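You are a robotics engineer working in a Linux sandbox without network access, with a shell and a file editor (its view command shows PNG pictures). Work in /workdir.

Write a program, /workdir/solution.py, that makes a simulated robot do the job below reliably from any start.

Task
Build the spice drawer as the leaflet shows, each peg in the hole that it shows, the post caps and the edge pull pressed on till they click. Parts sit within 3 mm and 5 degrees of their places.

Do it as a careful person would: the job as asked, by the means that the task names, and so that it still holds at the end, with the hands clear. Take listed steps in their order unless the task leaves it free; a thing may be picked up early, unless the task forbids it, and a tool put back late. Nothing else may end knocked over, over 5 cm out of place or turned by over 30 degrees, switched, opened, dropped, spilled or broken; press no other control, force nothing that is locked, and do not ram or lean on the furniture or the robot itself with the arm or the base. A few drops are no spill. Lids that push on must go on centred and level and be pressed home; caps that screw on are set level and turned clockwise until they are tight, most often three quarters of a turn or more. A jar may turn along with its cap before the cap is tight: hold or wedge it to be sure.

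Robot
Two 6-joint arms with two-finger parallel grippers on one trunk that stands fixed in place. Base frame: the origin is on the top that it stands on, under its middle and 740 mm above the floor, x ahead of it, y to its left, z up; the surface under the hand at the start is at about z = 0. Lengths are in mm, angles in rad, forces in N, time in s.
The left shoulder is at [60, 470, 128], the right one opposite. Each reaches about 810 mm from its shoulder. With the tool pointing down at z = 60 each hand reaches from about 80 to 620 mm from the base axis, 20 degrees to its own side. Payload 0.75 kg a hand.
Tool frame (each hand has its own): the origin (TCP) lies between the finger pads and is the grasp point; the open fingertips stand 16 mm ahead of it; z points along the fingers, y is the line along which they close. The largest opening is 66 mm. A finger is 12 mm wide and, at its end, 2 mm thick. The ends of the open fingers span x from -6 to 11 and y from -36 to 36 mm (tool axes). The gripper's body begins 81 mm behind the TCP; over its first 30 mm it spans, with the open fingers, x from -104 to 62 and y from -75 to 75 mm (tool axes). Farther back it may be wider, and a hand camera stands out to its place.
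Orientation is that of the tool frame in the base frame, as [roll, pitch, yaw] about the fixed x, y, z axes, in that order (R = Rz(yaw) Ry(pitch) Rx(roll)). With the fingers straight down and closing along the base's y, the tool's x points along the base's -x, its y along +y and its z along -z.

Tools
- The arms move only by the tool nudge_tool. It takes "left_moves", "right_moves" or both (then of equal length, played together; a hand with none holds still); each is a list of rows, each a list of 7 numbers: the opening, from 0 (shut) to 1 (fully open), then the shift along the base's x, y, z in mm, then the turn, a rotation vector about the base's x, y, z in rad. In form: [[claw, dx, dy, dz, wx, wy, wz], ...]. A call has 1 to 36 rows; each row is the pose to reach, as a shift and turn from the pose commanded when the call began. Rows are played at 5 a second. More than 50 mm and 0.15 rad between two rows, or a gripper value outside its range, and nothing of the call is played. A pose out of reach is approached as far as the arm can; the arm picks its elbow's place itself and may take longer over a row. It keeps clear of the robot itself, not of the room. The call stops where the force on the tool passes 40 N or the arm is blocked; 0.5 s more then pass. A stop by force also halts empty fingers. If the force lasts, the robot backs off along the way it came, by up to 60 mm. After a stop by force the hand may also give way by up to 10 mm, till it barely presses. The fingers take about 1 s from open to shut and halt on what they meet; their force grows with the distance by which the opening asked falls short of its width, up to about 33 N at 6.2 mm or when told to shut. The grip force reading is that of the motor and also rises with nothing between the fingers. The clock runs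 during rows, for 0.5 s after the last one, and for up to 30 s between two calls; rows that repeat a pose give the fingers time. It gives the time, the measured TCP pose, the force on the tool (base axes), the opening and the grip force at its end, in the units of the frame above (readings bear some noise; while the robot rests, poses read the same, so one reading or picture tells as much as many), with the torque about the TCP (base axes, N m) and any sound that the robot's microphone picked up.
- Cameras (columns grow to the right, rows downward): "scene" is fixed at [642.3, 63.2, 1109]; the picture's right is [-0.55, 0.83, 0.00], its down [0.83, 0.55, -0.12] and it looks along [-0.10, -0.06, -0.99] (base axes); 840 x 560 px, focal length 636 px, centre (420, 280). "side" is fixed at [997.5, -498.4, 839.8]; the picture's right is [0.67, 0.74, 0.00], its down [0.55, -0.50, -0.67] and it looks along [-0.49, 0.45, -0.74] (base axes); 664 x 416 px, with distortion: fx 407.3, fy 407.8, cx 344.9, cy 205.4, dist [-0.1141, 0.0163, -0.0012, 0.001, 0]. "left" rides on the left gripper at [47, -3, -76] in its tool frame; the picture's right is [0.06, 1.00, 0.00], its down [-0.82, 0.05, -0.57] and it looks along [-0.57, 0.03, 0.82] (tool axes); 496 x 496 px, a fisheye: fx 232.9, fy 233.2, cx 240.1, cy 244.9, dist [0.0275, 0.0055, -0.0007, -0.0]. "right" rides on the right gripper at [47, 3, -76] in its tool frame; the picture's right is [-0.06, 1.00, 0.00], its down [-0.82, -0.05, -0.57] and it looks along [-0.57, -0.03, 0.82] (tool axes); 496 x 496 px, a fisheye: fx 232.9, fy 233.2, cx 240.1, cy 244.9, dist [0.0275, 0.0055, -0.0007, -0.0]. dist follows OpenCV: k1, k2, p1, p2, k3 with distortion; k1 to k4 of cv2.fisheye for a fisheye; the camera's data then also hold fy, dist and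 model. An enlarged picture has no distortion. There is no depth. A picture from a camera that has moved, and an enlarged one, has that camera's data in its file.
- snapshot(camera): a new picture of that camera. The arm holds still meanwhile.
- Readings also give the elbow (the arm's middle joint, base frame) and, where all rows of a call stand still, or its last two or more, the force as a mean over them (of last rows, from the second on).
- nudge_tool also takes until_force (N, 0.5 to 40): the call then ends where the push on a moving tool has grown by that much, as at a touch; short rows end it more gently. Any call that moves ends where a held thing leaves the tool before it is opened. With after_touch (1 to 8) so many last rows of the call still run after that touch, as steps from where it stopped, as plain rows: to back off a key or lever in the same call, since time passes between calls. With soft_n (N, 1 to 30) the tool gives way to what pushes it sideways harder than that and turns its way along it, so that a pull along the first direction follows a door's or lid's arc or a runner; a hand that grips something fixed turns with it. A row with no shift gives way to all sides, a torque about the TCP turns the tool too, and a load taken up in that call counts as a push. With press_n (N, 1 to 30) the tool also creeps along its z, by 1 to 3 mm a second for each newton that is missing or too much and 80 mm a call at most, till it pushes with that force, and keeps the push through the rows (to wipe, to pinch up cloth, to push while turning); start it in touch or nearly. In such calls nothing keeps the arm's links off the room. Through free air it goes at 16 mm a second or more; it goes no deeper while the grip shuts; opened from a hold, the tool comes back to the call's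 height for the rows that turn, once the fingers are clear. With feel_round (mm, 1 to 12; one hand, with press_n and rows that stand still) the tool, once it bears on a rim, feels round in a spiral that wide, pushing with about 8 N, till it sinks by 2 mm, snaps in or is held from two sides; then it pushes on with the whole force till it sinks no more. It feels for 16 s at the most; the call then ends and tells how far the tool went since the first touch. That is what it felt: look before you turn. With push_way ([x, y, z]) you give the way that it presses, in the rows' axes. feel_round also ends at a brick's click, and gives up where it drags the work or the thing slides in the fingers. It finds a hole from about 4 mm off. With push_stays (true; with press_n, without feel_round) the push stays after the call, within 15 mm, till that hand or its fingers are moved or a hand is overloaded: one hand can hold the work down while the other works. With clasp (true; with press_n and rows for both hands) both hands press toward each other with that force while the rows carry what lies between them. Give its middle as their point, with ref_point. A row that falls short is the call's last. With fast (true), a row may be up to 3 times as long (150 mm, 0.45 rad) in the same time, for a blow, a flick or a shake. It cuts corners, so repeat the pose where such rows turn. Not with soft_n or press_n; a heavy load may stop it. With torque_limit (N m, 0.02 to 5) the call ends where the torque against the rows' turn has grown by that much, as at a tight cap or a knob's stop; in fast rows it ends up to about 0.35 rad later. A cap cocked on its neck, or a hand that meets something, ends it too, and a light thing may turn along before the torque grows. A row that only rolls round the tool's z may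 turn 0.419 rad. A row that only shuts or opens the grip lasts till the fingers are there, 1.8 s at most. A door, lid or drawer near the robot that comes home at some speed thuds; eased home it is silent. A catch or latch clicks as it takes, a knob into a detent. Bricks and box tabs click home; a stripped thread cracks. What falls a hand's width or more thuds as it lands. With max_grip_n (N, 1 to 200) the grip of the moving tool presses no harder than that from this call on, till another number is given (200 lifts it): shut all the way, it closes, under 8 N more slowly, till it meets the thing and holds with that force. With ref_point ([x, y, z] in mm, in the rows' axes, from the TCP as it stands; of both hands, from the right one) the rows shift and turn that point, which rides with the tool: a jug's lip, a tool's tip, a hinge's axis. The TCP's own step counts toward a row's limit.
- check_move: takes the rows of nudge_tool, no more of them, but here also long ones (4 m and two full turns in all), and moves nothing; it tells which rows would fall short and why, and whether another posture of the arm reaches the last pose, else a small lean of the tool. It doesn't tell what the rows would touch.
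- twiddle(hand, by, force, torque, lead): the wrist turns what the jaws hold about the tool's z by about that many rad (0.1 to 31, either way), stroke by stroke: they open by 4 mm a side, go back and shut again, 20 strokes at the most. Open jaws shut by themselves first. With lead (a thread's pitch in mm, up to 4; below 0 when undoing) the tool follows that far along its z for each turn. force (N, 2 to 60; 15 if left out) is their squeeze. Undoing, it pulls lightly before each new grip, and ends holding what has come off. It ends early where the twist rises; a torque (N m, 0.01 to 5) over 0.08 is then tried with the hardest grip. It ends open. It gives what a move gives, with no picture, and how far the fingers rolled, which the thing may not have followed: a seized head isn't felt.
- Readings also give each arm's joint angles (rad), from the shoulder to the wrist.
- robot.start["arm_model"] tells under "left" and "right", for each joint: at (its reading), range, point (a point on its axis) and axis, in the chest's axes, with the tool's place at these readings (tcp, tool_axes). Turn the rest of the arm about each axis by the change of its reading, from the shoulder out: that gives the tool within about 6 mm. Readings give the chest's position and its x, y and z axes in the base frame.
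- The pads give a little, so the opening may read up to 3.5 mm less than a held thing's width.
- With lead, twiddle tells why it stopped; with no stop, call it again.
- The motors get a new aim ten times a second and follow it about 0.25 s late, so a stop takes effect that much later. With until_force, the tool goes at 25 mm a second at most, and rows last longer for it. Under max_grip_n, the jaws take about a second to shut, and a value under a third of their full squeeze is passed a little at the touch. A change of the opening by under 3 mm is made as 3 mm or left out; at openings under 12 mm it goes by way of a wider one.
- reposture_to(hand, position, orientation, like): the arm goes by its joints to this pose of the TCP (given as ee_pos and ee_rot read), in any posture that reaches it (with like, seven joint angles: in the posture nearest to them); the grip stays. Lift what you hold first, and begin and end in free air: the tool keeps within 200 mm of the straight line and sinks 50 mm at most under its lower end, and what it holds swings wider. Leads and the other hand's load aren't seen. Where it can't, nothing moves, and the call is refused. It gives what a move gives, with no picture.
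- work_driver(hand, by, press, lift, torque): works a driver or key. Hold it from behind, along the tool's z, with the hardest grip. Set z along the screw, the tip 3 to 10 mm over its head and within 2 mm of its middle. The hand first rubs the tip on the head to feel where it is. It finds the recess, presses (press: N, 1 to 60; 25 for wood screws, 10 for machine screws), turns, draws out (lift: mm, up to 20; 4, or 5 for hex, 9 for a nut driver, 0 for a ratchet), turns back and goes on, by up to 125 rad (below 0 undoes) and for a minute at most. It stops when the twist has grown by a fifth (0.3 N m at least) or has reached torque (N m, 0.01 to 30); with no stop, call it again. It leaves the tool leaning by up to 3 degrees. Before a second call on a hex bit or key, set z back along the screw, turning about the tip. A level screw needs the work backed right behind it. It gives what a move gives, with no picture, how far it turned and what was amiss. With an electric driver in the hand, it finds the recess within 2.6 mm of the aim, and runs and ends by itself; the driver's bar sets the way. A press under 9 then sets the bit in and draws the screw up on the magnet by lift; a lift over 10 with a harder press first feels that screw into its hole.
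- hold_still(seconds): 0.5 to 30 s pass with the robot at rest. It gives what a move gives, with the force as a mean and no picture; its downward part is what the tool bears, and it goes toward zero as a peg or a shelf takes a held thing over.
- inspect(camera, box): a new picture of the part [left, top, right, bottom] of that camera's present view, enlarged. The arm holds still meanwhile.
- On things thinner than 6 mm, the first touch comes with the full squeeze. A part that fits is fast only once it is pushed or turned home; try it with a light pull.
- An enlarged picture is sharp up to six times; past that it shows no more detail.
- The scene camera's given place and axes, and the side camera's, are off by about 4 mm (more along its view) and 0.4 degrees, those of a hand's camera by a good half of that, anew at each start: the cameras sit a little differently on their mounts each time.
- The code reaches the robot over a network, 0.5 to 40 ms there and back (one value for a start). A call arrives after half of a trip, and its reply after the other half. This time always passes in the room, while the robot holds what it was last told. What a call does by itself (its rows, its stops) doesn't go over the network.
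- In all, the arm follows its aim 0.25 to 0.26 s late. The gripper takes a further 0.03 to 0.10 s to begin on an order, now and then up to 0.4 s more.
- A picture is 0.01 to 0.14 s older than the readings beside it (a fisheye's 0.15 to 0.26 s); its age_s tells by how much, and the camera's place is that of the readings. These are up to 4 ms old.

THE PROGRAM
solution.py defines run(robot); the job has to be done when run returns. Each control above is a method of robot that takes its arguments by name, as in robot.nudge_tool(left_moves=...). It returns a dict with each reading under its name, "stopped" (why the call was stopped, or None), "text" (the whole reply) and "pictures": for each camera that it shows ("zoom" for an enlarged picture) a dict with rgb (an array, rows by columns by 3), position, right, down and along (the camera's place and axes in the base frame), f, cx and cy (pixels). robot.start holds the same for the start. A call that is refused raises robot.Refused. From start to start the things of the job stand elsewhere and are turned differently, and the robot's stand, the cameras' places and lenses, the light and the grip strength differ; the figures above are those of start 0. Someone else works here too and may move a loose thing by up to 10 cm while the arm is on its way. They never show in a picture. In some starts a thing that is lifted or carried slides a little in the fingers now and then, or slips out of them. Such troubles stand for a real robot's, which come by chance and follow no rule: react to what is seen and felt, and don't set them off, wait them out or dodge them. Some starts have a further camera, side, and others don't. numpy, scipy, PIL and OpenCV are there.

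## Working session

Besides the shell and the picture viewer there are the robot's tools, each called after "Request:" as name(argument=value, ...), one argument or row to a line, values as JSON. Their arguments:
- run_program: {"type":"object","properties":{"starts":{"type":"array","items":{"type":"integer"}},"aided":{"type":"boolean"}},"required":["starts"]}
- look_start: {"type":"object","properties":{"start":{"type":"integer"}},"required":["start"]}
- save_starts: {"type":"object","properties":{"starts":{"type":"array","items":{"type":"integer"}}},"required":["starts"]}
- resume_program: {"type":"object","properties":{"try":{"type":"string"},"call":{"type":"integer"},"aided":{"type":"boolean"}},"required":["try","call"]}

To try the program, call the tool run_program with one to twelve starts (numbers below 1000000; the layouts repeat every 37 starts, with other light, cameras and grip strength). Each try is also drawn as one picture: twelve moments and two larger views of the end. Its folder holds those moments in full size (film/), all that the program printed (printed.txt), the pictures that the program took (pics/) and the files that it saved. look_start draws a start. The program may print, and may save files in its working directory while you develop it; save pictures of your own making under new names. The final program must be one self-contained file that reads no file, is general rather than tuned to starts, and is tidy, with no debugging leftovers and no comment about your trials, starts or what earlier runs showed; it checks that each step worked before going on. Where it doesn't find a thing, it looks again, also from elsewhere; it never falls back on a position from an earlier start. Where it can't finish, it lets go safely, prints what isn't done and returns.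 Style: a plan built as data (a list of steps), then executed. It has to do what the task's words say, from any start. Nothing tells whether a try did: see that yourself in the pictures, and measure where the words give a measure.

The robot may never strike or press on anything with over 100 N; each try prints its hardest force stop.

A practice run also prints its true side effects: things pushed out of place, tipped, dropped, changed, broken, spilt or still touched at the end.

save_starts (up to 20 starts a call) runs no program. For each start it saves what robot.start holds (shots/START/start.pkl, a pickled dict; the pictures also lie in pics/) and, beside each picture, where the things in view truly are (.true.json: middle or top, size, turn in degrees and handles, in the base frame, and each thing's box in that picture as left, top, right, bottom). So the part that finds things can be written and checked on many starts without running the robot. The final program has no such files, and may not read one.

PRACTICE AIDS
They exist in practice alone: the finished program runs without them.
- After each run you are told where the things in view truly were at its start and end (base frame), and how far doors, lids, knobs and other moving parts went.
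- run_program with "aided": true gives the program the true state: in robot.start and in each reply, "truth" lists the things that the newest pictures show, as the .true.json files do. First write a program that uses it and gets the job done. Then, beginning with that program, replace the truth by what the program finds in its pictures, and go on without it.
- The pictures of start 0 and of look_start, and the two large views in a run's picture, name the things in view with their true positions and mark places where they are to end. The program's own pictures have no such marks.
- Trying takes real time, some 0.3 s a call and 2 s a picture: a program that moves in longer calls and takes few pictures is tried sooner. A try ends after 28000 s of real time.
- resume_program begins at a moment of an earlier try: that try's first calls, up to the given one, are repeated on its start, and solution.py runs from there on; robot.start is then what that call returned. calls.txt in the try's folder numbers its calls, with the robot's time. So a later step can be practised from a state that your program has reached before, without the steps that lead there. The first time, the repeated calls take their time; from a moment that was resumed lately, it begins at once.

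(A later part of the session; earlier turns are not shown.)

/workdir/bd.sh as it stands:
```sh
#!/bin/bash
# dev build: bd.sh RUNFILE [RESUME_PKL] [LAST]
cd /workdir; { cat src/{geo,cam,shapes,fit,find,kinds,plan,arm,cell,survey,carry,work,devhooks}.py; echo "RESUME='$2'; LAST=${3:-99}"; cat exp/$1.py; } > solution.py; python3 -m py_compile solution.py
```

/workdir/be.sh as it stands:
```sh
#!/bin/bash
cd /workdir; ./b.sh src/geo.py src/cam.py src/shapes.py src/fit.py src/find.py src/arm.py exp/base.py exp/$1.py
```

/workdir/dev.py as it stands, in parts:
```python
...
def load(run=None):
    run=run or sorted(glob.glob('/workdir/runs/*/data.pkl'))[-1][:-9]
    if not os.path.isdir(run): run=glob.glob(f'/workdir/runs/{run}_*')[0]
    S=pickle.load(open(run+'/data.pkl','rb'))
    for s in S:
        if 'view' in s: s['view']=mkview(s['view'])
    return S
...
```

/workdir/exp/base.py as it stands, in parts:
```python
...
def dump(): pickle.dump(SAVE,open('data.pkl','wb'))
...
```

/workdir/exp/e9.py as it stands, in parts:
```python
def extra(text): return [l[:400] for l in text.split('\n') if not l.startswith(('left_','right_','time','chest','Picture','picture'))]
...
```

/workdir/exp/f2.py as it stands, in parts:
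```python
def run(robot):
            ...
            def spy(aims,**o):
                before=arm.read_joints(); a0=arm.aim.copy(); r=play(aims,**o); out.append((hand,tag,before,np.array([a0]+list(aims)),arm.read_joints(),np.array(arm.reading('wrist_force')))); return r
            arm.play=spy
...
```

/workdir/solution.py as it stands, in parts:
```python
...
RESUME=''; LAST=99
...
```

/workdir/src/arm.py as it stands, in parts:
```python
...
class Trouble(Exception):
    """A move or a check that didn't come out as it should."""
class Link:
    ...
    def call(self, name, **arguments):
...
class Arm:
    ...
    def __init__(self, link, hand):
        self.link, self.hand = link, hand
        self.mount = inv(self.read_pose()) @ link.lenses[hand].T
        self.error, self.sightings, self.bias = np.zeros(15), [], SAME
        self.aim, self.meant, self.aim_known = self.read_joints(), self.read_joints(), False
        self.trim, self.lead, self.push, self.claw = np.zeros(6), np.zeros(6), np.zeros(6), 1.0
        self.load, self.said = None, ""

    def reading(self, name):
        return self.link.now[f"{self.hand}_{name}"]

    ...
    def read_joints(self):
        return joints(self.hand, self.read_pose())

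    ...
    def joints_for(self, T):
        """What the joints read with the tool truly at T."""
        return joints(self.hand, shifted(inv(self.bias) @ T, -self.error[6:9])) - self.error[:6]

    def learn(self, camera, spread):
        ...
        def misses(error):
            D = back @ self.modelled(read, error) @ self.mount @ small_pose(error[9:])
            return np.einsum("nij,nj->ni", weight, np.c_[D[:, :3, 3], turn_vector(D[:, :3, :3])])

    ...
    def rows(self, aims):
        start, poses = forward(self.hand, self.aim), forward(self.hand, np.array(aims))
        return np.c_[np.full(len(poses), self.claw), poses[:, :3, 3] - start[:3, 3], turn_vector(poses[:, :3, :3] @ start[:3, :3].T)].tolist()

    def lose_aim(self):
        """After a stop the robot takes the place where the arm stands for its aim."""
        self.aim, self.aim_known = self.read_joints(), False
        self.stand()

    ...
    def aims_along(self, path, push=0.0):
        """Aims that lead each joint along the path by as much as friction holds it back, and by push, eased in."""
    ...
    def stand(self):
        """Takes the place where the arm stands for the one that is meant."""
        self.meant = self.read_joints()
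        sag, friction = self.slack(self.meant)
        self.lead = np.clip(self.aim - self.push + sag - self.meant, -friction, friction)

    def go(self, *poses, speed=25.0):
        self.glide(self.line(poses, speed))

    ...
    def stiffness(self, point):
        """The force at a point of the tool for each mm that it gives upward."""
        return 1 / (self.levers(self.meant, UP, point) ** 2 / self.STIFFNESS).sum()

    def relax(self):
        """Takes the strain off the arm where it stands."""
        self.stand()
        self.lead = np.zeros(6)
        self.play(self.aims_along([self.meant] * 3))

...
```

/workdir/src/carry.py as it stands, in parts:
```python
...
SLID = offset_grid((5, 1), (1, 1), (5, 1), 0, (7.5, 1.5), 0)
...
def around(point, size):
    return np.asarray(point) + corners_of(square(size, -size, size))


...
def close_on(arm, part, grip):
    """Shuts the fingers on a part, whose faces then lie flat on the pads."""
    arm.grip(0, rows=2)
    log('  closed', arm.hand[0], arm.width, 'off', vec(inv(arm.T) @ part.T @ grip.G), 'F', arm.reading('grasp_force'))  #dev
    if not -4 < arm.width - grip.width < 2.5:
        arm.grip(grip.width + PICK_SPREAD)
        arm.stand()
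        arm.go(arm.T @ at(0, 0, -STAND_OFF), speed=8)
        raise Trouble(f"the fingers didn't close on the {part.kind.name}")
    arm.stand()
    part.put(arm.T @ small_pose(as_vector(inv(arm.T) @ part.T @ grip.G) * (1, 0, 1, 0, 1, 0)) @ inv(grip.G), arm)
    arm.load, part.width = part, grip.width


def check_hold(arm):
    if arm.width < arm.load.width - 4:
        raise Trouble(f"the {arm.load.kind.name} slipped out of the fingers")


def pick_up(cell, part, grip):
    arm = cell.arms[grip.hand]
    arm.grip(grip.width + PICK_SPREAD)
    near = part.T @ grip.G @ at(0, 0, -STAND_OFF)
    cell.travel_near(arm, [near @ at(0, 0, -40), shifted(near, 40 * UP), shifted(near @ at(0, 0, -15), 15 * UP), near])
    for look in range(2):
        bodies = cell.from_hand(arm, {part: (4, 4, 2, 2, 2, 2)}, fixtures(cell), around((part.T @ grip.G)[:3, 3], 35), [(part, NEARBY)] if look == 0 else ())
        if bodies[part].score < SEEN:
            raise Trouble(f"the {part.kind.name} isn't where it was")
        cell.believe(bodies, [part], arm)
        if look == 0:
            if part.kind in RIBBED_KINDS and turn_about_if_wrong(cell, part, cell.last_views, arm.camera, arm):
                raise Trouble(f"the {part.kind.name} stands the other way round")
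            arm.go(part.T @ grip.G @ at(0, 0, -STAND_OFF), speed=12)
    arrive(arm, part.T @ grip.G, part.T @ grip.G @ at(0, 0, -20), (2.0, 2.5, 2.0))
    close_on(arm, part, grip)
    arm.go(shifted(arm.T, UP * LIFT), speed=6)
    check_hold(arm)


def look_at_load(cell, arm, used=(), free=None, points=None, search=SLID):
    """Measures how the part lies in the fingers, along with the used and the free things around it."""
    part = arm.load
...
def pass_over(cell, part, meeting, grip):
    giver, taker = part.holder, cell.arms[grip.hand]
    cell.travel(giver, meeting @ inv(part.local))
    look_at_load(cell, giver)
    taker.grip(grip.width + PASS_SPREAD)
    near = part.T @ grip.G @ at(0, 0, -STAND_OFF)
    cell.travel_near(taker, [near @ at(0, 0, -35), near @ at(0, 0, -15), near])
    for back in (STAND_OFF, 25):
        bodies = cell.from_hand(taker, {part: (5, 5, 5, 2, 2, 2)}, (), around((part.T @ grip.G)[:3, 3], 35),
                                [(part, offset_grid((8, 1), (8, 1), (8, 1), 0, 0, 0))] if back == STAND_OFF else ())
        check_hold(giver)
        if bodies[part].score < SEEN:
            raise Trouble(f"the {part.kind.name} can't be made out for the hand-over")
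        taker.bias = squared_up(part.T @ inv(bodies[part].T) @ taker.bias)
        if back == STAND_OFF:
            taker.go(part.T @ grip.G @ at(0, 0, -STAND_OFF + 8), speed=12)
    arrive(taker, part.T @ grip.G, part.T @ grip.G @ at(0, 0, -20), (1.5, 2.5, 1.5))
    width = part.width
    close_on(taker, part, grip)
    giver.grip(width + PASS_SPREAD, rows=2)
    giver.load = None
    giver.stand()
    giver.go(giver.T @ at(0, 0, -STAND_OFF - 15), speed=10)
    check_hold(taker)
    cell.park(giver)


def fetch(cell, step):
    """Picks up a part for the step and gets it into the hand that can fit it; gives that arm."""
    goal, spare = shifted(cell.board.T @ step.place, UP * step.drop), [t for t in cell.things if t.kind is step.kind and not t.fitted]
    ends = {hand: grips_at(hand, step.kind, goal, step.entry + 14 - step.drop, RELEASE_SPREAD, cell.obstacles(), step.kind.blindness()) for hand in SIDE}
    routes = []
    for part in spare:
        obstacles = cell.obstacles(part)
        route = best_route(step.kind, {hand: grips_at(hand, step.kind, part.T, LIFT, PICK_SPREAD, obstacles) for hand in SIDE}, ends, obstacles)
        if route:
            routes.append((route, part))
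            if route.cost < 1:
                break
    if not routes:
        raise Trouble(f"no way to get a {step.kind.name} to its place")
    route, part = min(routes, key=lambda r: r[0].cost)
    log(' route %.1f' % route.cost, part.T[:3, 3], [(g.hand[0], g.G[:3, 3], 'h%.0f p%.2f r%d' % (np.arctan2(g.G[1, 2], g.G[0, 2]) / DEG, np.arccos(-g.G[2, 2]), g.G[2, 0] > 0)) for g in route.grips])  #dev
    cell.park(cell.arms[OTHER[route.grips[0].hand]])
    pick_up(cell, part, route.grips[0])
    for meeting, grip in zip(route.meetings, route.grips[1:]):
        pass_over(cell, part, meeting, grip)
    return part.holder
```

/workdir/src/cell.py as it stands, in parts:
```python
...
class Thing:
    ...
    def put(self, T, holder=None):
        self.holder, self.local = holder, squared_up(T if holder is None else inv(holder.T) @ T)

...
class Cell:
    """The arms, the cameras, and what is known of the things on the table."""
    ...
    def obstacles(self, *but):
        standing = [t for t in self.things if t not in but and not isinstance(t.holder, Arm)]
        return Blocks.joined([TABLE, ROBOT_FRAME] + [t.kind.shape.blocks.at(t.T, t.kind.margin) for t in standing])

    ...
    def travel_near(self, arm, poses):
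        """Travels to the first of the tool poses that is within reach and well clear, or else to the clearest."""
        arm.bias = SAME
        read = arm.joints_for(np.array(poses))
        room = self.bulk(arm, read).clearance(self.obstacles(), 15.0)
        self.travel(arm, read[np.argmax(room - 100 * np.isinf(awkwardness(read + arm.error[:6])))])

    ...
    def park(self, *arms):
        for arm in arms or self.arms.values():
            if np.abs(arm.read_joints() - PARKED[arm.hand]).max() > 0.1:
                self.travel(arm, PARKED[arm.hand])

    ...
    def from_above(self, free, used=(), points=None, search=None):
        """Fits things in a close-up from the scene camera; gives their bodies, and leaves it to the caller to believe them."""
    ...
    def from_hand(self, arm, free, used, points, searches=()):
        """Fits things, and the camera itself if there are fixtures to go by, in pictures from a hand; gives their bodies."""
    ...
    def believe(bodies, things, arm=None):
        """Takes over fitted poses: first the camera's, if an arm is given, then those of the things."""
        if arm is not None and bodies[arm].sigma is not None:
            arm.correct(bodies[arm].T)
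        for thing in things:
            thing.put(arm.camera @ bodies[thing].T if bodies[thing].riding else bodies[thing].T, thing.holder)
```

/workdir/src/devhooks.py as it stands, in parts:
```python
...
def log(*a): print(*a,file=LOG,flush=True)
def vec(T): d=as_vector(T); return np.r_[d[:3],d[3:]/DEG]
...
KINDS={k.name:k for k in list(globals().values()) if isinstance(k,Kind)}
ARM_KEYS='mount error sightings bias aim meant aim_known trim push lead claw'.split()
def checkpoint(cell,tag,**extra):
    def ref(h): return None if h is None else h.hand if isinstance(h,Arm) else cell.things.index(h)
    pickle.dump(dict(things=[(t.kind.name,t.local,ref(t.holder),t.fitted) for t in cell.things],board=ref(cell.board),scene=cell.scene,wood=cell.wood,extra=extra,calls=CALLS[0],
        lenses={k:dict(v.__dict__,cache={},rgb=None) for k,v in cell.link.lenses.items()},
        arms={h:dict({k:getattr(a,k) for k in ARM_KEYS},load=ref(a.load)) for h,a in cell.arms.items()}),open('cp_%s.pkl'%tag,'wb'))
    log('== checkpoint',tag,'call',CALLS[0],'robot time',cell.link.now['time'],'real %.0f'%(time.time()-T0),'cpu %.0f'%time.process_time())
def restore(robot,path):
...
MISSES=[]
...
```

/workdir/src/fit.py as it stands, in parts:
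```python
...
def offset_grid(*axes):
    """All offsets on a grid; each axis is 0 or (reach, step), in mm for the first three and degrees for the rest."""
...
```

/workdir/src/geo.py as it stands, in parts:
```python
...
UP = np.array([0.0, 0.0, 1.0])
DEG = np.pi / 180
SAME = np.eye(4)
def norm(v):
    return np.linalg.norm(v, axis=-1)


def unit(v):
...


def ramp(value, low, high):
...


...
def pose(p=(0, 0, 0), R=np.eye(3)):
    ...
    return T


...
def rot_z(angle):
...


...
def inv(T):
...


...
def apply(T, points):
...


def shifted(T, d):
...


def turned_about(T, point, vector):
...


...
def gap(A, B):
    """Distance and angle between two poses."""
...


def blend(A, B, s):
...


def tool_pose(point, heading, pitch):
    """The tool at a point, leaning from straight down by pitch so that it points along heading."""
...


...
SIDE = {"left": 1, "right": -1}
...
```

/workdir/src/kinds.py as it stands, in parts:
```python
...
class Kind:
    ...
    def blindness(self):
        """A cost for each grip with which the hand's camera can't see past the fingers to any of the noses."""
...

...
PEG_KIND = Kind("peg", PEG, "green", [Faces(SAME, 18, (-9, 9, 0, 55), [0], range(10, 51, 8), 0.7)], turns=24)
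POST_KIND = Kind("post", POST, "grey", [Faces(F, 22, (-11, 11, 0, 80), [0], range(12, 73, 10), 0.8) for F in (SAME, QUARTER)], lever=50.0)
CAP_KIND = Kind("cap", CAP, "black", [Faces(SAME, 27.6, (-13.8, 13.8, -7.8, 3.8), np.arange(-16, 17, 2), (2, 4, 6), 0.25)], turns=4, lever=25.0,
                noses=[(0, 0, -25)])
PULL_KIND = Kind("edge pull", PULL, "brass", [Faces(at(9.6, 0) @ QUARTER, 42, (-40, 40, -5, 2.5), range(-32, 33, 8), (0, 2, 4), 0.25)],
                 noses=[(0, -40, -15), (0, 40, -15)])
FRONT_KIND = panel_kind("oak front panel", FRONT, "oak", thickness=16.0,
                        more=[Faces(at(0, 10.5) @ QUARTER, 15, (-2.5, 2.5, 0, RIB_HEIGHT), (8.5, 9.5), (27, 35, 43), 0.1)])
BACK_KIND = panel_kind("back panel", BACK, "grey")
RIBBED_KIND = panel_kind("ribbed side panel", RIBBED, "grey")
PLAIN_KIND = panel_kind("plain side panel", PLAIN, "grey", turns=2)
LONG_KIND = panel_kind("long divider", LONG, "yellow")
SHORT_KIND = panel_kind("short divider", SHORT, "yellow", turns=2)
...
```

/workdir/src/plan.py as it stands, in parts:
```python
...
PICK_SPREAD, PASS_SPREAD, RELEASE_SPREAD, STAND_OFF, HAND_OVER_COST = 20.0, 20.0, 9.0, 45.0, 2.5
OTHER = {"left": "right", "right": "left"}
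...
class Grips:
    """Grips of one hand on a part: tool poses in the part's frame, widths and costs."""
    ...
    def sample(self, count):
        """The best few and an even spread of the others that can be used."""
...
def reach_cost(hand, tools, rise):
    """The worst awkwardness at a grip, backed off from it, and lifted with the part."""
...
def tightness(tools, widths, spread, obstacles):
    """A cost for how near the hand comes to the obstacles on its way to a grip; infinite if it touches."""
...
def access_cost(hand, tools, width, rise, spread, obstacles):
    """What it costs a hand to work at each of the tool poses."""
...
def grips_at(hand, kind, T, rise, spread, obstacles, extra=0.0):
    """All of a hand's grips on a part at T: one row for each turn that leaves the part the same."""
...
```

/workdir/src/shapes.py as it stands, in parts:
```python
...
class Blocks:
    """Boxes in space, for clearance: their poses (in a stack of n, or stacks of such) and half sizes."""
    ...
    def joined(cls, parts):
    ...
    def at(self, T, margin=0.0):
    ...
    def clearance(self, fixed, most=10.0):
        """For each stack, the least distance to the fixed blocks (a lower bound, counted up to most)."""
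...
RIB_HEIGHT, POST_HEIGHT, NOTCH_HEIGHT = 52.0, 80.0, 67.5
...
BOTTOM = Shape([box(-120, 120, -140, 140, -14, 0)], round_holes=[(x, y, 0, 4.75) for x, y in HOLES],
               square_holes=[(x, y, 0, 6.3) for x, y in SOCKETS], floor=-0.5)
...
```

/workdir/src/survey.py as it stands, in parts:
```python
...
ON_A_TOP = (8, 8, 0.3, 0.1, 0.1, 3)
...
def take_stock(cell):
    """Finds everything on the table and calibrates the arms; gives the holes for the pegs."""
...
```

```bash
cd /workdir && python3 - <<'EOF'
s=open('src/arm.py').read()
s=s.replace("self.aim, self.aim_known = self.read_joints(), False","self.aim, self.push, self.aim_known = self.read_joints(), np.zeros(6), False")
open('src/arm.py','w').write(s)
s=open('src/carry.py').read()
s=s.replace("arm.load, part.width = part, grip.width","arm.load, arm.load_width = part, grip.width").replace("arm.width < arm.load.width - 4","arm.width < arm.load_width - 4")
s=s.replace("    width = part.width\n","").replace("giver.grip(width + PASS_SPREAD, rows=2)\n    giver.load = None\n","giver.load = None\n    giver.relax()\n    giver.grip(giver.load_width + PASS_SPREAD, rows=2)\n")
s=s.replace("step.entry + 14 - step.drop","step.rise")
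open('src/carry.py','w').write(s)
s=open('src/arm.py').read()
s=s.replace('self.load, self.said = None, ""','self.load, self.load_width, self.said = None, 0.0, ""')
open('src/arm.py','w').write(s)
s=open('src/devhooks.py').read()
s=s.replace("push lead claw'","push lead claw load_width'")
open('src/devhooks.py','w').write(s)
EOF
cat > src/work.py <<'EOF'


# ---------------------------------------------------------------- fitting the parts

SINK = 6.0


@dataclass
class Step:
    """One part to fit: its place on the drawer bottom, the heights over it at which it may catch, and how it goes in.
    It is let go drop mm over its place; a part with a crown is then pressed there till it clicks."""
    kind: Kind
    place: np.ndarray
    how: object
    ledges: tuple
    drop: float = 0.0
    crown: tuple = None

    @property
    def rise(self):
        return self.ledges[0] + 14 - self.drop


class Fitting:
    """An arm with a part, over the place where the part belongs. Offsets are poses of the part in the frame of that place."""

    def __init__(self, cell, arm, step):
        self.cell, self.arm, self.step, self.part = cell, arm, step, arm.load
        places = step.place @ step.kind.turns
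        tools = shifted(cell.board.T @ places, UP * step.drop) @ inv(self.part.local)
        cost = access_cost(arm.hand, tools, arm.load_width, step.rise, RELEASE_SPREAD, cell.obstacles())
        self.place = places[np.argmin(np.minimum(cost, 50 + np.minimum(reach_cost(arm.hand, tools, 0), 50)))]
        cell.travel_near(arm, [self.tool(at(0, 0, step.ledges[0] + extra)) for extra in (45, 32, 20, 14)])

    @property
    def goal(self):
        return self.cell.board.T @ self.place

    @property
    def offset(self):
        return inv(self.goal) @ self.part.T

    def tool(self, offset):
        return self.goal @ offset @ inv(self.part.local)

    def where(self, point):
        """How far a point of the part is from where it belongs."""
        return apply(self.offset, point) - point

    def look(self, nose, search=SLID):
        points = np.vstack([around(apply(T, nose), 22) for T in (self.part.T, self.goal @ at(0, 0, self.step.ledges[0]))])
        look_at_load(self.cell, self.arm, [self.cell.board] + [t for t in self.cell.things if t.fitted], None, points, search)
        state(self, 'look', nose)  #dev

    def bear(self, offsets, point, force=None, speed=2.0):
        """Goes through the offsets, pressing down at a point of the part: lightly, unless a force is given."""
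        point = apply(self.part.local, point)
        if not self.arm.bear([self.tool(o) for o in offsets], SINK * self.arm.stiffness(point) if force is None else force, point, speed):
            raise Trouble(f"the {self.part.kind.name} met with too much force")
        check_hold(self.arm)

    def rub(self, nose, offset, strokes):
        """Sets the nose down as in offset, and runs through the strokes till it sinks in."""
        ledge = (apply(offset, nose) - nose)[2]
        for stroke in [[SAME]] + strokes:
            self.bear([move @ offset for move in stroke], nose)
            state(self, 'rub', nose)  #dev
            if self.where(nose)[2] < ledge - SINK / 2:
                return
        raise Trouble(f"the {self.part.kind.name} didn't find its way in")

    def let_go(self):
        arm, part = self.arm, self.part
        arm.relax()
        part.put(self.goal, self.cell.board)
        arm.load, part.fitted = None, True
        arm.grip(arm.load_width + RELEASE_SPREAD, rows=2)
        arm.go(arm.T @ at(0, 0, -STAND_OFF), speed=7)


def state(job, tag, nose=(0, 0, 0)):  #dev
    log('  ', tag, job.where(nose), 'tilt', vec(job.offset)[3:], 'F', np.array(job.arm.reading('wrist_force')), 'call', CALLS[0])  #dev


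def push_in(job):
    """Pegs, posts and caps: lowers the part on to its seat, and rubs it round till it sinks in."""
    arm, ledge = job.arm, job.step.ledges[0]
    nose = np.array([0, 0, -ledge])
    arm.go(job.tool(at(0, 0, ledge + 14)), speed=8)
    job.look(nose)
    arm.go(job.tool(at(0, 0, ledge + 3)), speed=3)
    state(job, 'near', nose)  #dev
    ring = np.exp(1j * np.linspace(0, 2 * np.pi, 13))
    job.rub(nose, at(0, 0, ledge), [[at(radius * p.real, radius * p.imag) for p in ring] + [SAME] for radius in (1.5, 3, 4.5, 6, 8)])
    seat = at(*job.where(nose)[:2])
    job.bear([seat], nose, 6.0)
    state(job, 'home', nose)  #dev


def slide_in(job):
    """Panels and the pull: at each ledge, works first one end in and then the other, and lowers the part home."""
    arm, ledges = job.arm, job.step.ledges
    first, second = sorted(job.part.kind.noses, key=lambda nose: -unit(apply(inv(arm.camera) @ job.part.T, nose))[2])
    along = unit(first - second)
    across = np.cross(UP, along)

    def slanted(height, other_height, shift):
        return shifted(turned_about(SAME, first, across * (other_height - height) / norm(first - second)), UP * height + along * shift)

    def sweeps(nose, pivot, shifts):
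        def move(aside, shift):
            swung = turned_about(SAME, pivot, np.cross(nose - pivot, across) * aside / norm(nose - pivot) ** 2)
            return shifted(swung if nose is second else pose(across * aside), along * shift)
        return [[move(side * width, shift), move(0, shift)] for width, shift in zip((2.5, 4, 6, 8, 9), shifts) for side in (1, -1)]

    arm.go(job.tool(slanted(ledges[0] + 12, ledges[0] + 22, -2)), speed=8)
    job.look(first)
    for ledge in ledges:
        job.bear([slanted(ledge + 3, ledge + 13, -2)], first, 0.0, speed=3)
        state(job, 'near', first)  #dev
        job.rub(first, slanted(ledge, ledge + 10, -2), sweeps(first, second, (0, 0, -1, 1, -2)))
        job.bear([slanted(ledge - 6, ledge + 4, -2), slanted(ledge - 6, ledge + 3, 2.5)], first, 0.0)
        job.look(first)  #dev
        state(job, 'near2', second)  #dev
        job.rub(second, slanted(ledge - 6, ledge, 2.5), sweeps(second, first, (0, 0, 1.5, -1.5, 3)))
        job.bear([slanted(ledge - 9, ledge - 8, 1)], first, 0.0)
        job.look(first)  #dev
    middle = apply(inv(job.part.local), (0, 0, 0))
    job.bear([at(0, 0, job.step.drop)], middle, 0.0 if job.step.drop else 4.0, speed=4)
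    state(job, 'home', first)  #dev
    job.look(first)  #dev


def press(cell, step, part):
    """Presses a part down at its crown with shut fingers, harder and harder, till it clicks."""
    crown = apply(part.T, step.crown)
    heading, pitch, roll = (a.ravel() for a in np.meshgrid(np.arange(-180, 180, 15) * DEG, np.arange(0, 1.25, 0.1), (0, np.pi)))
    tools = tool_pose(np.zeros(3), heading, pitch) @ rot_z(roll)
    tips = np.c_[-5 * np.sign(tools[:, 2, 0]) * (pitch > 0), 0 * pitch, 16 + 0 * pitch]
    tools = shifted(tools, crown - np.einsum("nij,nj->ni", tools[:, :3, :3], tips))
    costs = {hand: access_cost(hand, shifted(tools, UP * 12), 0, 20, 0, cell.obstacles()) + 2 * pitch ** 2 + roll / 10 for hand in SIDE}
    hand = min(SIDE, key=lambda h: costs[h].min())
    arm, T, tip = cell.arms[hand], tools[costs[hand].argmin()], tips[costs[hand].argmin()]
    log(' press', hand, costs[hand].min(), pitch[costs[hand].argmin()], roll[costs[hand].argmin()])  #dev
    cell.park(cell.arms[OTHER[hand]])
    arm.grip(0)
    cell.travel_near(arm, [shifted(T, UP * height) for height in (45, 30, 20)])
    bodies = cell.from_hand(arm, {part: (2, 2, 3, 3, 3, 3)}, [cell.board] + [t for t in cell.things if t.fitted], around(crown, 30))
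    cell.believe(bodies, [], arm)
    arm.go(shifted(T, UP * 10), speed=6)
    for force in (5, 10, 15, 20, 25, 30, 35):
        ran = arm.bear([T], force, tip)
        log('   press', force, ran, apply(inv(part.T) @ arm.T, tip) - step.crown, np.array(arm.reading('wrist_force')), 'click' in arm.said)  #dev
        if "click" in arm.said or not ran:
            break
    arm.relax()
    arm.go(shifted(T, UP * 30), speed=6)
    cell.from_hand(arm, {part: (2, 2, 3, 3, 3, 3)}, [cell.board] + [t for t in cell.things if t.fitted], around(crown, 30))  #dev
    cell.park(arm)


def best_stance(cell, done, ahead):
    """The pose, near its present one, in which the drawer leaves the steps ahead best within reach."""
    start = cell.board.T
    poses = np.array([pose((x, y, 0)) @ start @ rot_z(degrees * DEG) for x in (0, -10, -20, -30) for y in range(-24, 25, 12) for degrees in range(-24, 25, 3)])
    others = cell.obstacles(cell.board, *[t for t in cell.things if t.fitted])
    room = np.min([BOTTOM.blocks.at(np.array([blend(start, T, s) for T in poses])).clearance(others) for s in (0.5, 1)], 0)
    cost = 2 * ramp(room, 10, 4) + 100 * (room < 3) + np.array([gap(start, T)[0] / 40 + gap(start, T)[1] for T in poses])
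    built = [BOTTOM.blocks] + [step.kind.shape.blocks.at(step.place) for step in done]
    for step in ahead:
        G, width, weakness = step.kind.grips
        tools = (shifted(step.place, UP * step.drop) @ step.kind.turns[:, None] @ G).reshape(-1, 4, 4)
        width, weakness = np.tile(width, len(step.kind.turns)), np.tile(weakness + step.kind.blindness(), len(step.kind.turns))
        some = cell.random.permutation(np.flatnonzero((tools[:, 2, 2] < 0) & (weakness < 4)))[:500]
        grips = Grips("", tools[some], width[some], weakness[some] + tightness(tools[some], width[some], RELEASE_SPREAD, Blocks.joined(built))).sample(120)
        least = np.min([(reach_cost(hand, poses[:, None] @ grips.G, step.rise) + grips.cost).min(1) for hand in SIDE], 0)
        cost += np.minimum(least, 10) ** 2 / 4
        built.append(step.kind.shape.blocks.at(step.place))
        log('  stance', step.kind.name, len(grips.G), least[2 * 17 + 8], least.min(), least[cost.argmin()])  #dev
    log('  stance', vec(inv(start) @ poses[cost.argmin()]), cost.min(), room[cost.argmin()])  #dev
    return poses[cost.argmin()]


def turn_drawer(cell, goal):
    """Takes the drawer bottom by a post in each hand and slides it to a new pose."""
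    board, holds = cell.board, {}
    posts = [t for t in cell.things if t.kind is POST_KIND and t.fitted]
    for hand, arm in cell.arms.items():
        choices = []
        for post in [p for p in posts if p.local[1, 3] * SIDE[hand] > 0]:
            grips = grips_at(hand, POST_KIND, post.T, 0, PICK_SPREAD, cell.obstacles(post))[0]
            grips.cost += reach_cost(hand, goal @ post.local @ grips.G, 0)
            choices.append((grips[grips.cost.argmin()], post))
        grip, post = min(choices, key=lambda choice: choice[0].cost)
        log(' hold', hand, post.local[:3, 3], grip.cost)  #dev
        reach_for(cell, post, grip)
        arm.grip(0, rows=2)
        arm.stand()
        holds[arm] = inv(board.T) @ arm.T
    meant, aim = board.T, goal
    for _ in range(3):
        way = np.array([blend(meant, aim, s) for s in np.linspace(0, 1, int(gap(meant, aim)[1] / DEG) + 6)[1:]] + [aim])
        in_step({arm: arm.joints_for(way @ hold) for arm, hold in holds.items()})
        middle = np.mean([arm.T[:3, 3] - apply(aim, hold[:3, 3]) for arm, hold in holds.items()], 0) * (1, 1, 0)
        spans = [np.subtract(*[arm.T[:3, 3] for arm in holds]), np.subtract(*[apply(aim, hold[:3, 3]) for hold in holds.values()])]
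        board.put(shifted(aim @ rot_z(np.cross(unit(spans[1]), unit(spans[0]))[2]), middle))
        log('  turned', vec(inv(goal) @ board.T))  #dev
        if gap(board.T, goal)[0] < 4 and gap(board.T, goal)[1] < 1.5 * DEG:
            break
        meant, aim = aim, aim @ inv(board.T) @ goal
    for arm in holds:
        arm.relax()
    for arm in holds:
        arm.grip(22 + PICK_SPREAD, rows=2)
        arm.go(arm.T @ at(0, 0, -STAND_OFF - 15), speed=8)
    cell.park()
    cell.believe(cell.from_above({board: ON_A_TOP}, search=offset_grid((8, 1), (8, 1), 0, 0, 0, (4, 0.5))), [board])
    log('  turned', vec(inv(goal) @ board.T))  #dev


def plan(holes):
    corners = [at(-108, 128, 0, 180), at(-108, -128, 0, -90), at(108, 128, 0, 90), at(108, -128, 0, 0)]
    return ([Step(PEG_KIND, at(x, y), push_in, (12,)) for x, y in holes]
            + [Step(POST_KIND, corner, push_in, (14,)) for corner in corners]
            + [Step(RIBBED_KIND, at(0, -128), slide_in, (80,)),
               Step(PLAIN_KIND, at(0, 128), slide_in, (80,)),
               Step(FRONT_KIND, at(108, 0, 0, 90), slide_in, (80,)),
               Step(BACK_KIND, at(-108, 0, 0, -90), slide_in, (80,)),
               Step(LONG_KIND, at(-2.5, 0, 0, 180), slide_in, (70, 52), drop=10)]
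            + [Step(SHORT_KIND, at(x, -64, 0, 90), slide_in, (70, 53), drop=10) for x in (-35, 35)]
            + [Step(CAP_KIND, shifted(corner, UP * POST_HEIGHT), push_in, (7.8,), crown=(0, 0, 3.8)) for corner in corners]
            + [Step(PULL_KIND, at(108, 0, NOTCH_HEIGHT), slide_in, (11.5,), crown=(0, 0, 2.5))])
EOF
python3 - <<'EOF'
s=open('/workdir/src/carry.py').read()
s=s.replace('''def pick_up(cell, part, grip):
    arm = cell.arms[grip.hand]
''','''def reach_for(cell, part, grip):
    """Brings the open fingers round a part."""
    arm = cell.arms[grip.hand]
''')
s=s.replace('''(2.0, 2.5, 2.0))
    close_on(arm, part, grip)
''','''(2.0, 2.5, 2.0))


def pick_up(cell, part, grip):
    arm = cell.arms[grip.hand]
    reach_for(cell, part, grip)
    close_on(arm, part, grip)
''')
s=s.replace("cell.believe(bodies, [part], arm)\n        if look","cell.believe(bodies, [] if part.fitted else [part], arm)\n        if look")
open('/workdir/src/carry.py','w').write(s)
s=open('/workdir/src/arm.py').read()
s+='''

def in_step(paths):
    """Has both arms follow their joint angles together."""
    aims = {arm: arm.aims_along(path) for arm, path in paths.items()}
    reply = next(iter(paths)).link.call("nudge_tool", **{arm.hand + "_moves": arm.rows(aims[arm]) for arm in paths})
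    for arm in paths:
        arm.aim = aims[arm][-1]
        if reply["stopped"]:
            arm.lose_aim()
    if reply["stopped"]:
        raise Trouble("the arms met something")
'''
open('/workdir/src/arm.py','w').write(s)
s=open('/workdir/src/work.py').read()
s=s.replace("others = cell.obstacles(cell.board, *[t for t in cell.things if t.fitted])","others = Blocks.joined([t.kind.shape.blocks.at(t.T) for t in cell.things if t is not cell.board and not t.fitted])")
open('/workdir/src/work.py','w').write(s)
EOF
cat > exp/run.py <<'EOF'

def run(robot):
    try:
        if RESUME: cell,extra=restore(robot,RESUME); holes,first=extra['holes'],extra['next']
        else:
            cell=Cell(robot); holes=take_stock(cell); first=0; checkpoint(cell,'00',holes=holes,next=0)
        steps=plan(holes); order=steps[:8]+[None]+steps[8:]
        for i,step in list(enumerate(order))[first:LAST]:
            if step is None: turn_drawer(cell,best_stance(cell,steps[:8],steps[8:]))
            else:
                log('STEP',i,step.kind.name,step.place[:2,3])
                arm=fetch(cell,step); job=Fitting(cell,arm,step)
                step.how(job); job.let_go()
                cell.from_hand(arm,{job.part:(2,2,3,2,2,3)},[cell.board]+[t for t in cell.things if t.fitted],around(arm.T@[0,0,45,1.] [:4] if 0 else apply(arm.T,(0,0,45)),40))
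                if step.crown: press(cell,step,job.part)
                cell.park(arm)
                b=cell.from_above({cell.board:ON_A_TOP}); cell.believe(b,[cell.board])
            checkpoint(cell,'%02d'%(i+1),holes=holes,next=i+1)
    except Exception: log(traceback.format_exc())
    pickle.dump(MISSES,open('misses.pkl','wb'))
EOF
./bd.sh run "" 10
```

```text
(no output)
```

Request:
run_program(
  starts=[0],
)

```text
start 0: the program ran to its end; ended at 563 s after 333 calls; force stops 0; side effects: none; picture: runs/023_start0/film.png
truly, at the start (base frame, mm): drawer bottom middle [489.0, -21.0, 11.0], turned 89.0 degrees; corner post middle [401.0, 197.0, 52.0], turned 91.0 degrees; corner post middle [401.0, 251.0, 52.0], turned 91.0 degrees; corner post middle [401.0, 305.0, 52.0], turned 91.0 degrees; corner post middle [400.0, 359.0, 52.0], turned 91.0 degrees; jar peg middle [304.0, 250.0, 34.0], turned 107.0 degrees; jar peg middle [471.0, 251.0, 41.0], turned 90.0 degrees; jar peg middle [471.0, 305.0, 41.0], turned 90.0 degrees; jar peg middle [619.0, 429.0, 34.0], turned -92.0 degrees; short divider middle [625.0, -410.0, 36.0], turned 90.0 degrees; short divider middle [625.0, -260.0, 36.0], turned 90.0 degrees; long divider middle [572.0, -335.0, 36.0], turned 90.0 degrees; plain side panel middle [525.0, -335.0, 44.0], turned 90.0 degrees; ribbed side panel middle [477.0, -335.0, 44.0], turned 90.0 degrees; back panel middle [427.0, -335.0, 44.0], turned 90.0 degrees; oak front panel middle [372.0, -335.0, 44.0], turned 90.0 degrees
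truly, at the end (base frame, mm): drawer bottom middle [471.0, -28.0, 11.0], turned 71.0 degrees; corner post middle [409.0, 127.0, 55.0], turned -110.0 degrees; corner post middle [532.0, -185.0, 55.0], turned 73.0 degrees; corner post middle [327.0, -115.0, 55.0], turned -19.0 degrees; corner post middle [614.0, 58.0, 55.0], turned 161.0 degrees; jar peg middle [542.0, -21.0, 44.0], turned 128.0 degrees; jar peg middle [429.0, 53.0, 44.0], turned -123.0 degrees; jar peg middle [459.0, 7.0, 44.0], turned 71.0 degrees; jar peg middle [448.0, 156.0, 23.0], turned 20.0 degrees; short divider middle [625.0, -410.0, 36.0], turned 90.0 degrees; short divider middle [625.0, -260.0, 36.0], turned 90.0 degrees; long divider middle [572.0, -335.0, 36.0], turned 90.0 degrees; plain side panel middle [525.0, -335.0, 44.0], turned 90.0 degrees; ribbed side panel middle [429.0, -148.0, 57.0], turned 161.0 degrees; back panel middle [427.0, -335.0, 44.0], turned 90.0 degrees; oak front panel middle [372.0, -335.0, 44.0], turned 90.0 degrees
```

```bash
cd /workdir && sed -n '/STEP 0/,$p' runs/023_start0/log.txt | cut -c1-200 | sed -e 's/drawer //' | grep -v "above" | head -90
```

```text
STEP 0 peg [-66.  64.]
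 route 0.0 [474.5 246.1  18.9] [('l', array([-0. , -2.3, 31.5]), 'h90 p0.39 r0')]
  #21 hand left tray 0.87/195 peg 0.69/234 [-0.3  3.1 -1.4  0.8 -0.6  0. ] cam [ 0.9 -0.1 -0.3  0.3  0.   0.2]
  #22 hand left tray 0.78/157 peg 0.68/223 [-0.   0.4 -0.   0.2  0.2  0. ] cam [-0.6 -0.   0.4 -0.2  0.1  0.1]
  closed l 16.4 off [ 1.  -0.2 -1.1  0.   0.4 -0.2] F 32.7
  #23 hand left 0.87/313 peg 0.79/187 [ 1.1  0.2 -1.8  0.3  0.2 -0.1] cam [ 0.4 -0.2 -0.2 -0.3 -0.3 -0.1]
   look [ 1.2 -1.8 28.2] tilt [-0.1 -0.5 -0.4] F [0.  0.4 0.4] call 53
   near [ 0.7 -0.  14.8] tilt [-0.  -0.5 -0.3] F [ 0.7 -0.9  1.7] call 54
   rub [0.5 0.4 9.8] tilt [ 0.   0.1 -0.1] F [ 3.8 -3.2  2. ] call 55
   rub [ 1.  -0.2  8.6] tilt [-0.2 -0.3 -0.1] F [-0.9  1.7 -3.1] call 56
   home [ 1.  -0.5 -0.2] tilt [-0.1 -0.3  0.4] F [ 1.2 -0.3  9.6] call 57
  #24 hand left 0.82/524 peg 0.69/194 [-0.2  2.1 -1.9  0.2 -0.   0. ] cam [0.3 0.4 1.  0.2 0.2 0.1]
== checkpoint 01 call 64 robot time 118.8 real 108 cpu 14
STEP 1 peg [-22.  30.]
 route 0.3 [473.7 300.4  19. ] [('l', array([ 1.3,  5. , 37. ]), 'h-105 p1.05 r0')]
  #26 hand left 0.79/235 rack 0.63/117 tray 0.88/242 peg 0.76/210 [ 0.  -0.3 -0.6  0.5 -0.4 -0. ] cam [-0.3 -0.7 -0.2  0.1 -0.2 -0.1]
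  #27 hand left 0.76/200 rack 0.61/69 tray 0.87/201 peg 0.82/251 [-0.2 -0.4  0.3  0.2 -0.3  0. ] cam [-0.3  0.2  0.6  0.   0.1  0.1]
  closed l 16.4 off [-0.5  0.2 -0.4 -0.1  0.2  0.1] F 32.8
  #28 hand left 0.82/364 peg 0.88/160 peg 0.89/165 [ 0.4  0.1 -1.3  0.  -1.1 -0.1] cam [-0.3  0.3  0.7 -0.1 -0.1 -0.1]
   look [-2.4 -0.6 25.8] tilt [-0.9  0.7 -0.2] F [0.3 0.2 1.5] call 79
   near [-0.8 -0.6 16.2] tilt [-0.3  0.1 -0.2] F [-2.2  1.5  1.2] call 80
   rub [ 1.2 -0.7 11.9] tilt [-0.1 -0.3  0.1] F [-1.6  2.   4.8] call 81
   rub [-0.6  0.1  4.2] tilt [0.5 0.3 0.5] F [ 7.  -5.5 -2.2] call 82
   home [-0.6 -0.3  0.1] tilt [-0.3  0.1  0.5] F [-0.4  0.6  9.4] call 83
  #29 hand left 0.87/462 peg 0.89/127 peg 0.85/195 [-0.9 -2.3 -0.3 -0.  -0.2  0. ] cam [-0.1 -0.4 -0.1  0.1 -0.   0.1]
== checkpoint 02 call 90 robot time 161.7 real 149 cpu 17
STEP 2 peg [22. 98.]
 route 0.0 [622.  424.6  11.7] [('l', array([-1.1,  2. , 31.5]), 'h-60 p0.39 r0')]
  #31 hand left tray 0.89/151 peg 0.70/252 [ 0.7 -0.8 -0.4 -0.6  0.2  0. ] cam [-0.7  0.3 -0.2  0.4 -0.1 -0.1]
  #32 hand left tray 0.89/143 peg 0.72/258 [ 0.  -0.2  0.2  0.1 -0.1  0. ] cam [-0.4 -0.   0.8  0.   0.1  0.1]
  closed l 16.4 off [ 2.1 -1.4  0.9  0.2  0.2 -0.4] F 33.3
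   miss l [-2.1  0.9 -4.9] [-2. -1. 17.  2. -9.  1.]
  #33 hand left 0.71/309 peg 0.58/55 peg 0.91/18 peg 0.71/162 [-1.7  0.  -0.1  0.1  5.4 -0. ] cam [-0.7 -2.7  1.3 -0.7 -0.2 -0. ]
   look [-2.6  0.3 25.7] tilt [ 3.9  2.6 -0.2] F [ 0.  -0.1  0.7] call 105
   near [ 0.5 -0.4 15.3] tilt [ 0.2 -0.1 -0.1] F [ 2.8 -3.  -0.4] call 106
   rub [-1.5  2.8  9.5] tilt [ 0.3  0.2 -0.1] F [ 1.7 -1.5  0.1] call 107
   rub [-0.6 -0.3  7.5] tilt [ 0.1  0.2 -0.1] F [ 4.8 -3.9  2.1] call 108
   home [-1.3  0.9  0.8] tilt [ 0.1  0.  -0. ] F [ 0.7  0.  11.7] call 109
  #34 hand left 0.90/355 peg 0.73/145 peg 0.87/38 peg 0.05/181 [ 0.5  0.5 -0.8 -0.4  0.4 -0. ] cam [ 0.4  1.1 -0.4  0.3  0.1 -0.2]
== checkpoint 03 call 116 robot time 201.9 real 190 cpu 19
STEP 3 peg [66. 30.]
 route 1.5 [307.6 245.3  11.6] [('l', array([ 0. ,  3.7, 38.8]), 'h-90 p0.65 r0')]
  #36 hand left 0.82/31 rack 0.68/44 tray 0.93/133 peg 0.71/271 [-0.1 -0.9 -0.5 -0.2 -0.   0. ] cam [ 0.  -0.7 -0.9 -0.1 -0.1 -0.2]
  #37 hand left 0.81/50 rack 0.71/110 tray 0.93/88 peg 0.76/276 [ 0.5  0.6 -0.1 -0.1  0.1  0. ] cam [ 0.1 -0.2  0.1 -0.  -0.2 -0.2]
  closed l 16.4 off [-1.2  0.7 -0.8 -0.1 -0.3  0. ] F 33.2
  #38 hand left 0.91/277 peg 0.27/19 peg 0.08/61 peg 0.74/179 [-1.6  0.  -1.4  0.4  4.8 -0.3] cam [-0.2 -0.4 -0.1 -0.1 -0.   0. ]
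   look [-2.3  3.9 29.3] tilt [ 4.6  0.7 -0. ] F [ 1.3 -0.3  1.1] call 131
   near [-1.  -0.8 15.3] tilt [ 0.2  0.1 -0.2] F [ 4.5 -5.4 -0.6] call 132
   rub [ 0.8  1.8 11.1] tilt [0.2 0.3 0.1] F [ 1.5 -3.1 -1. ] call 133
   rub [ 0.   1.2 10.4] tilt [ 0.3 -0.   0.1] F [ 4.2 -2.7 -0.4] call 134
   rub [-0.1  2.   4.8] tilt [0.6 0.  0.1] F [ 7.5 -6.7 -3.3] call 135
   home [0.  2.8 2.5] tilt [ 0.   0.  -0.1] F [ 1.  -1.2  8.9] call 136
  #39 hand left 0.85/246 peg 0.66/220 peg 0.05/438 peg 0.73/176 [ 0.3 -1.8 -0.7  0.9  0.  -0. ] cam [ 0.1  1.   0.9  0.1  0.  -0.1]
== checkpoint 04 call 143 robot time 250.7 real 242 cpu 22
STEP 4 post [-108.  128.]
 route 0.0 [404.8 192.6  18.9] [('l', array([-0. , -1.6, 37.8]), 'h90 p0.26 r0')]
  #41 hand left 0.94/82 tray 0.88/367 post 0.93/268 [ 0.2  2.3 -1.6  1.  -0.3  0. ] cam [0.1 0.1 0.7 0.1 0.  0.2]
  #42 hand left 0.92/75 tray 0.89/346 post 0.93/283 [-0.  -0.8  0.5 -0.6  0.1 -0. ] cam [ 0.5 -0.  -1.1  0.1  0.1  0.1]
  closed l 21.1 off [ 0.5 -0.4 -1.4  0.1  0.2  0.2] F 32.9
  #43 hand left 0.86/225 post 0.92/328 [ 0.8 -0.  -1.9 -0.1  0.1  0.2] cam [-0.6  0.7  0.7  0.2 -0.1  0.1]
   look [-1.3 -2.1 29.3] tilt [-0.7  0.2  0.1] F [ 0.1 -0.4  0.5] call 159
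   near [ 0.4 -0.5 16.5] tilt [-0.1  0.1 -0. ] F [-0.2  0.2  1.1] call 160
   rub [ 0.4  0.  12.9] tilt [-0.   0.1  0. ] F [ 0.9 -2.4  3.6] call 161
   rub [ 0.4  0.3 10. ] tilt [-0.   0.1 -0.2] F [-0.4 -0.9 -3.1] call 162
   home [ 0.1  0.4 -0.3] tilt [ 0.1 -0.3  0.1] F [ 0.8 -0.3 12.3] call 163
  #44 hand left 0.88/233 post 0.95/243 [ 0.6  0.1 -0.5 -0.9 -0.  -0.3] cam [ 0.4 -0.7 -0.4 -0.3 -0.  -0.1]
== checkpoint 05 call 170 robot time 297.7 real 296 cpu 24
STEP 5 post [-108. -128.]
 route 2.5 [404.  300.3  18.9] [('l', array([-5.2,  0. , 75. ]), 'h0 p1.05 r0')]
  #46 hand left 0.83/63 tray 0.84/202 post 0.86/488 [ 1.8 -0.4 -0.2  0.2  0.1 -0.8] cam [-0.4 -0.5  0.5  0.2  0.  -0.1]
  #47 hand left 0.87/65 tray 0.88/217 post 0.84/514 [ 0.1  0.1  0.1 -0.1 -0.1 -0.7] cam [ 0.7 -0.2 -0.  -0.2 -0.   0.1]
  closed l 21.1 off [ 1.3  0.8 -0.4  0.2  0.2  0.2] F 32.9
  #48 hand left 0.86/210 post 0.90/551 [ 0.  -0.4 -1.  -0.8 -0.4  1.2] cam [-0.6  3.7 -2.5 -0.5  0.  -0. ]
   look [-2.7  1.4 32.9] tilt [ 1.3 -0.9  0.2] F [ 0.5 -0.1  1.2] call 186
   near [ 0.2  0.  17.5] tilt [ 0.1  0.  -0. ] F [-3.1  3.9 -0.3] call 187
   rub [ 1.8  0.5 17. ] tilt [ 0.  -0.6  0.3] F [2.  0.  8.3] call 188
   rub [ 1.9 -1.6 17.2] tilt [-0.1 -0.2  0. ] F [ 4.  -6.6  3.3] call 189
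   rub [-2.6  0.1  6.8] tilt [-0.2  0.6  0.3] F [ 5.1 -7.7 -3.5] call 190
   home [-2.3  0.4  3.3] tilt [-0.4 -0.5  0. ] F [-1.6  1.9 10.6] call 191
  #49 hand left 0.94/129 post 0.92/500 [-1.1 -0.1  1.2 -0.  -0.4 -0.1] cam [ 0.4 -1.5  1.3  0.2 -0.  -0.1]
== checkpoint 06 call 198 robot time 349.9 real 354 cpu 27
STEP 6 post [108. 128.]
 route 0.5 [403.4 354.4  18.9] [('l', array([ 0. ,  4.2, 56.2]), 'h-90 p0.79 r0')]
  #51 hand left 0.71/89 rack 0.71/76 tray 0.92/409 post 0.94/497 [ 0.1  0.5  0.4  0.2  0.  -0.1] cam [-0.9 -0.8  0.4  0.1 -0.1 -0.1]
  #52 hand left 0.74/48 rack 0.63/90 tray 0.93/358 post 0.94/506 [-0.2 -0.3 -0.2 -0.3 -0.  -0.4] cam [ 0.2 -0.1  0.1 -0.1 -0.1  0. ]
  closed l 21.1 off [ 0.1  1.9 -1.5 -0.4  0.2  0.1] F 33.6
  #53 hand left 0.91/283 post 0.76/422 [-1.5 -0.   1.3 -1.   3.1  0.8] cam [ 0.3 -0.8 -0.3 -0.2 -0.1 -0.2]
   look [ 0.9  2.1 28.6] tilt [ 3. -1. -0.] F [-0.3  0.4  0.9] call 214
   near [ 0.8 -0.2 17.7] tilt [-0.  -0.1  0.2] F [ 3.9 -2.7 -2. ] call 215
   rub [ 0.2  1.  13. ] tilt [-0.  0. -0.] F [-0.8 -0.3  1. ] call 216
```

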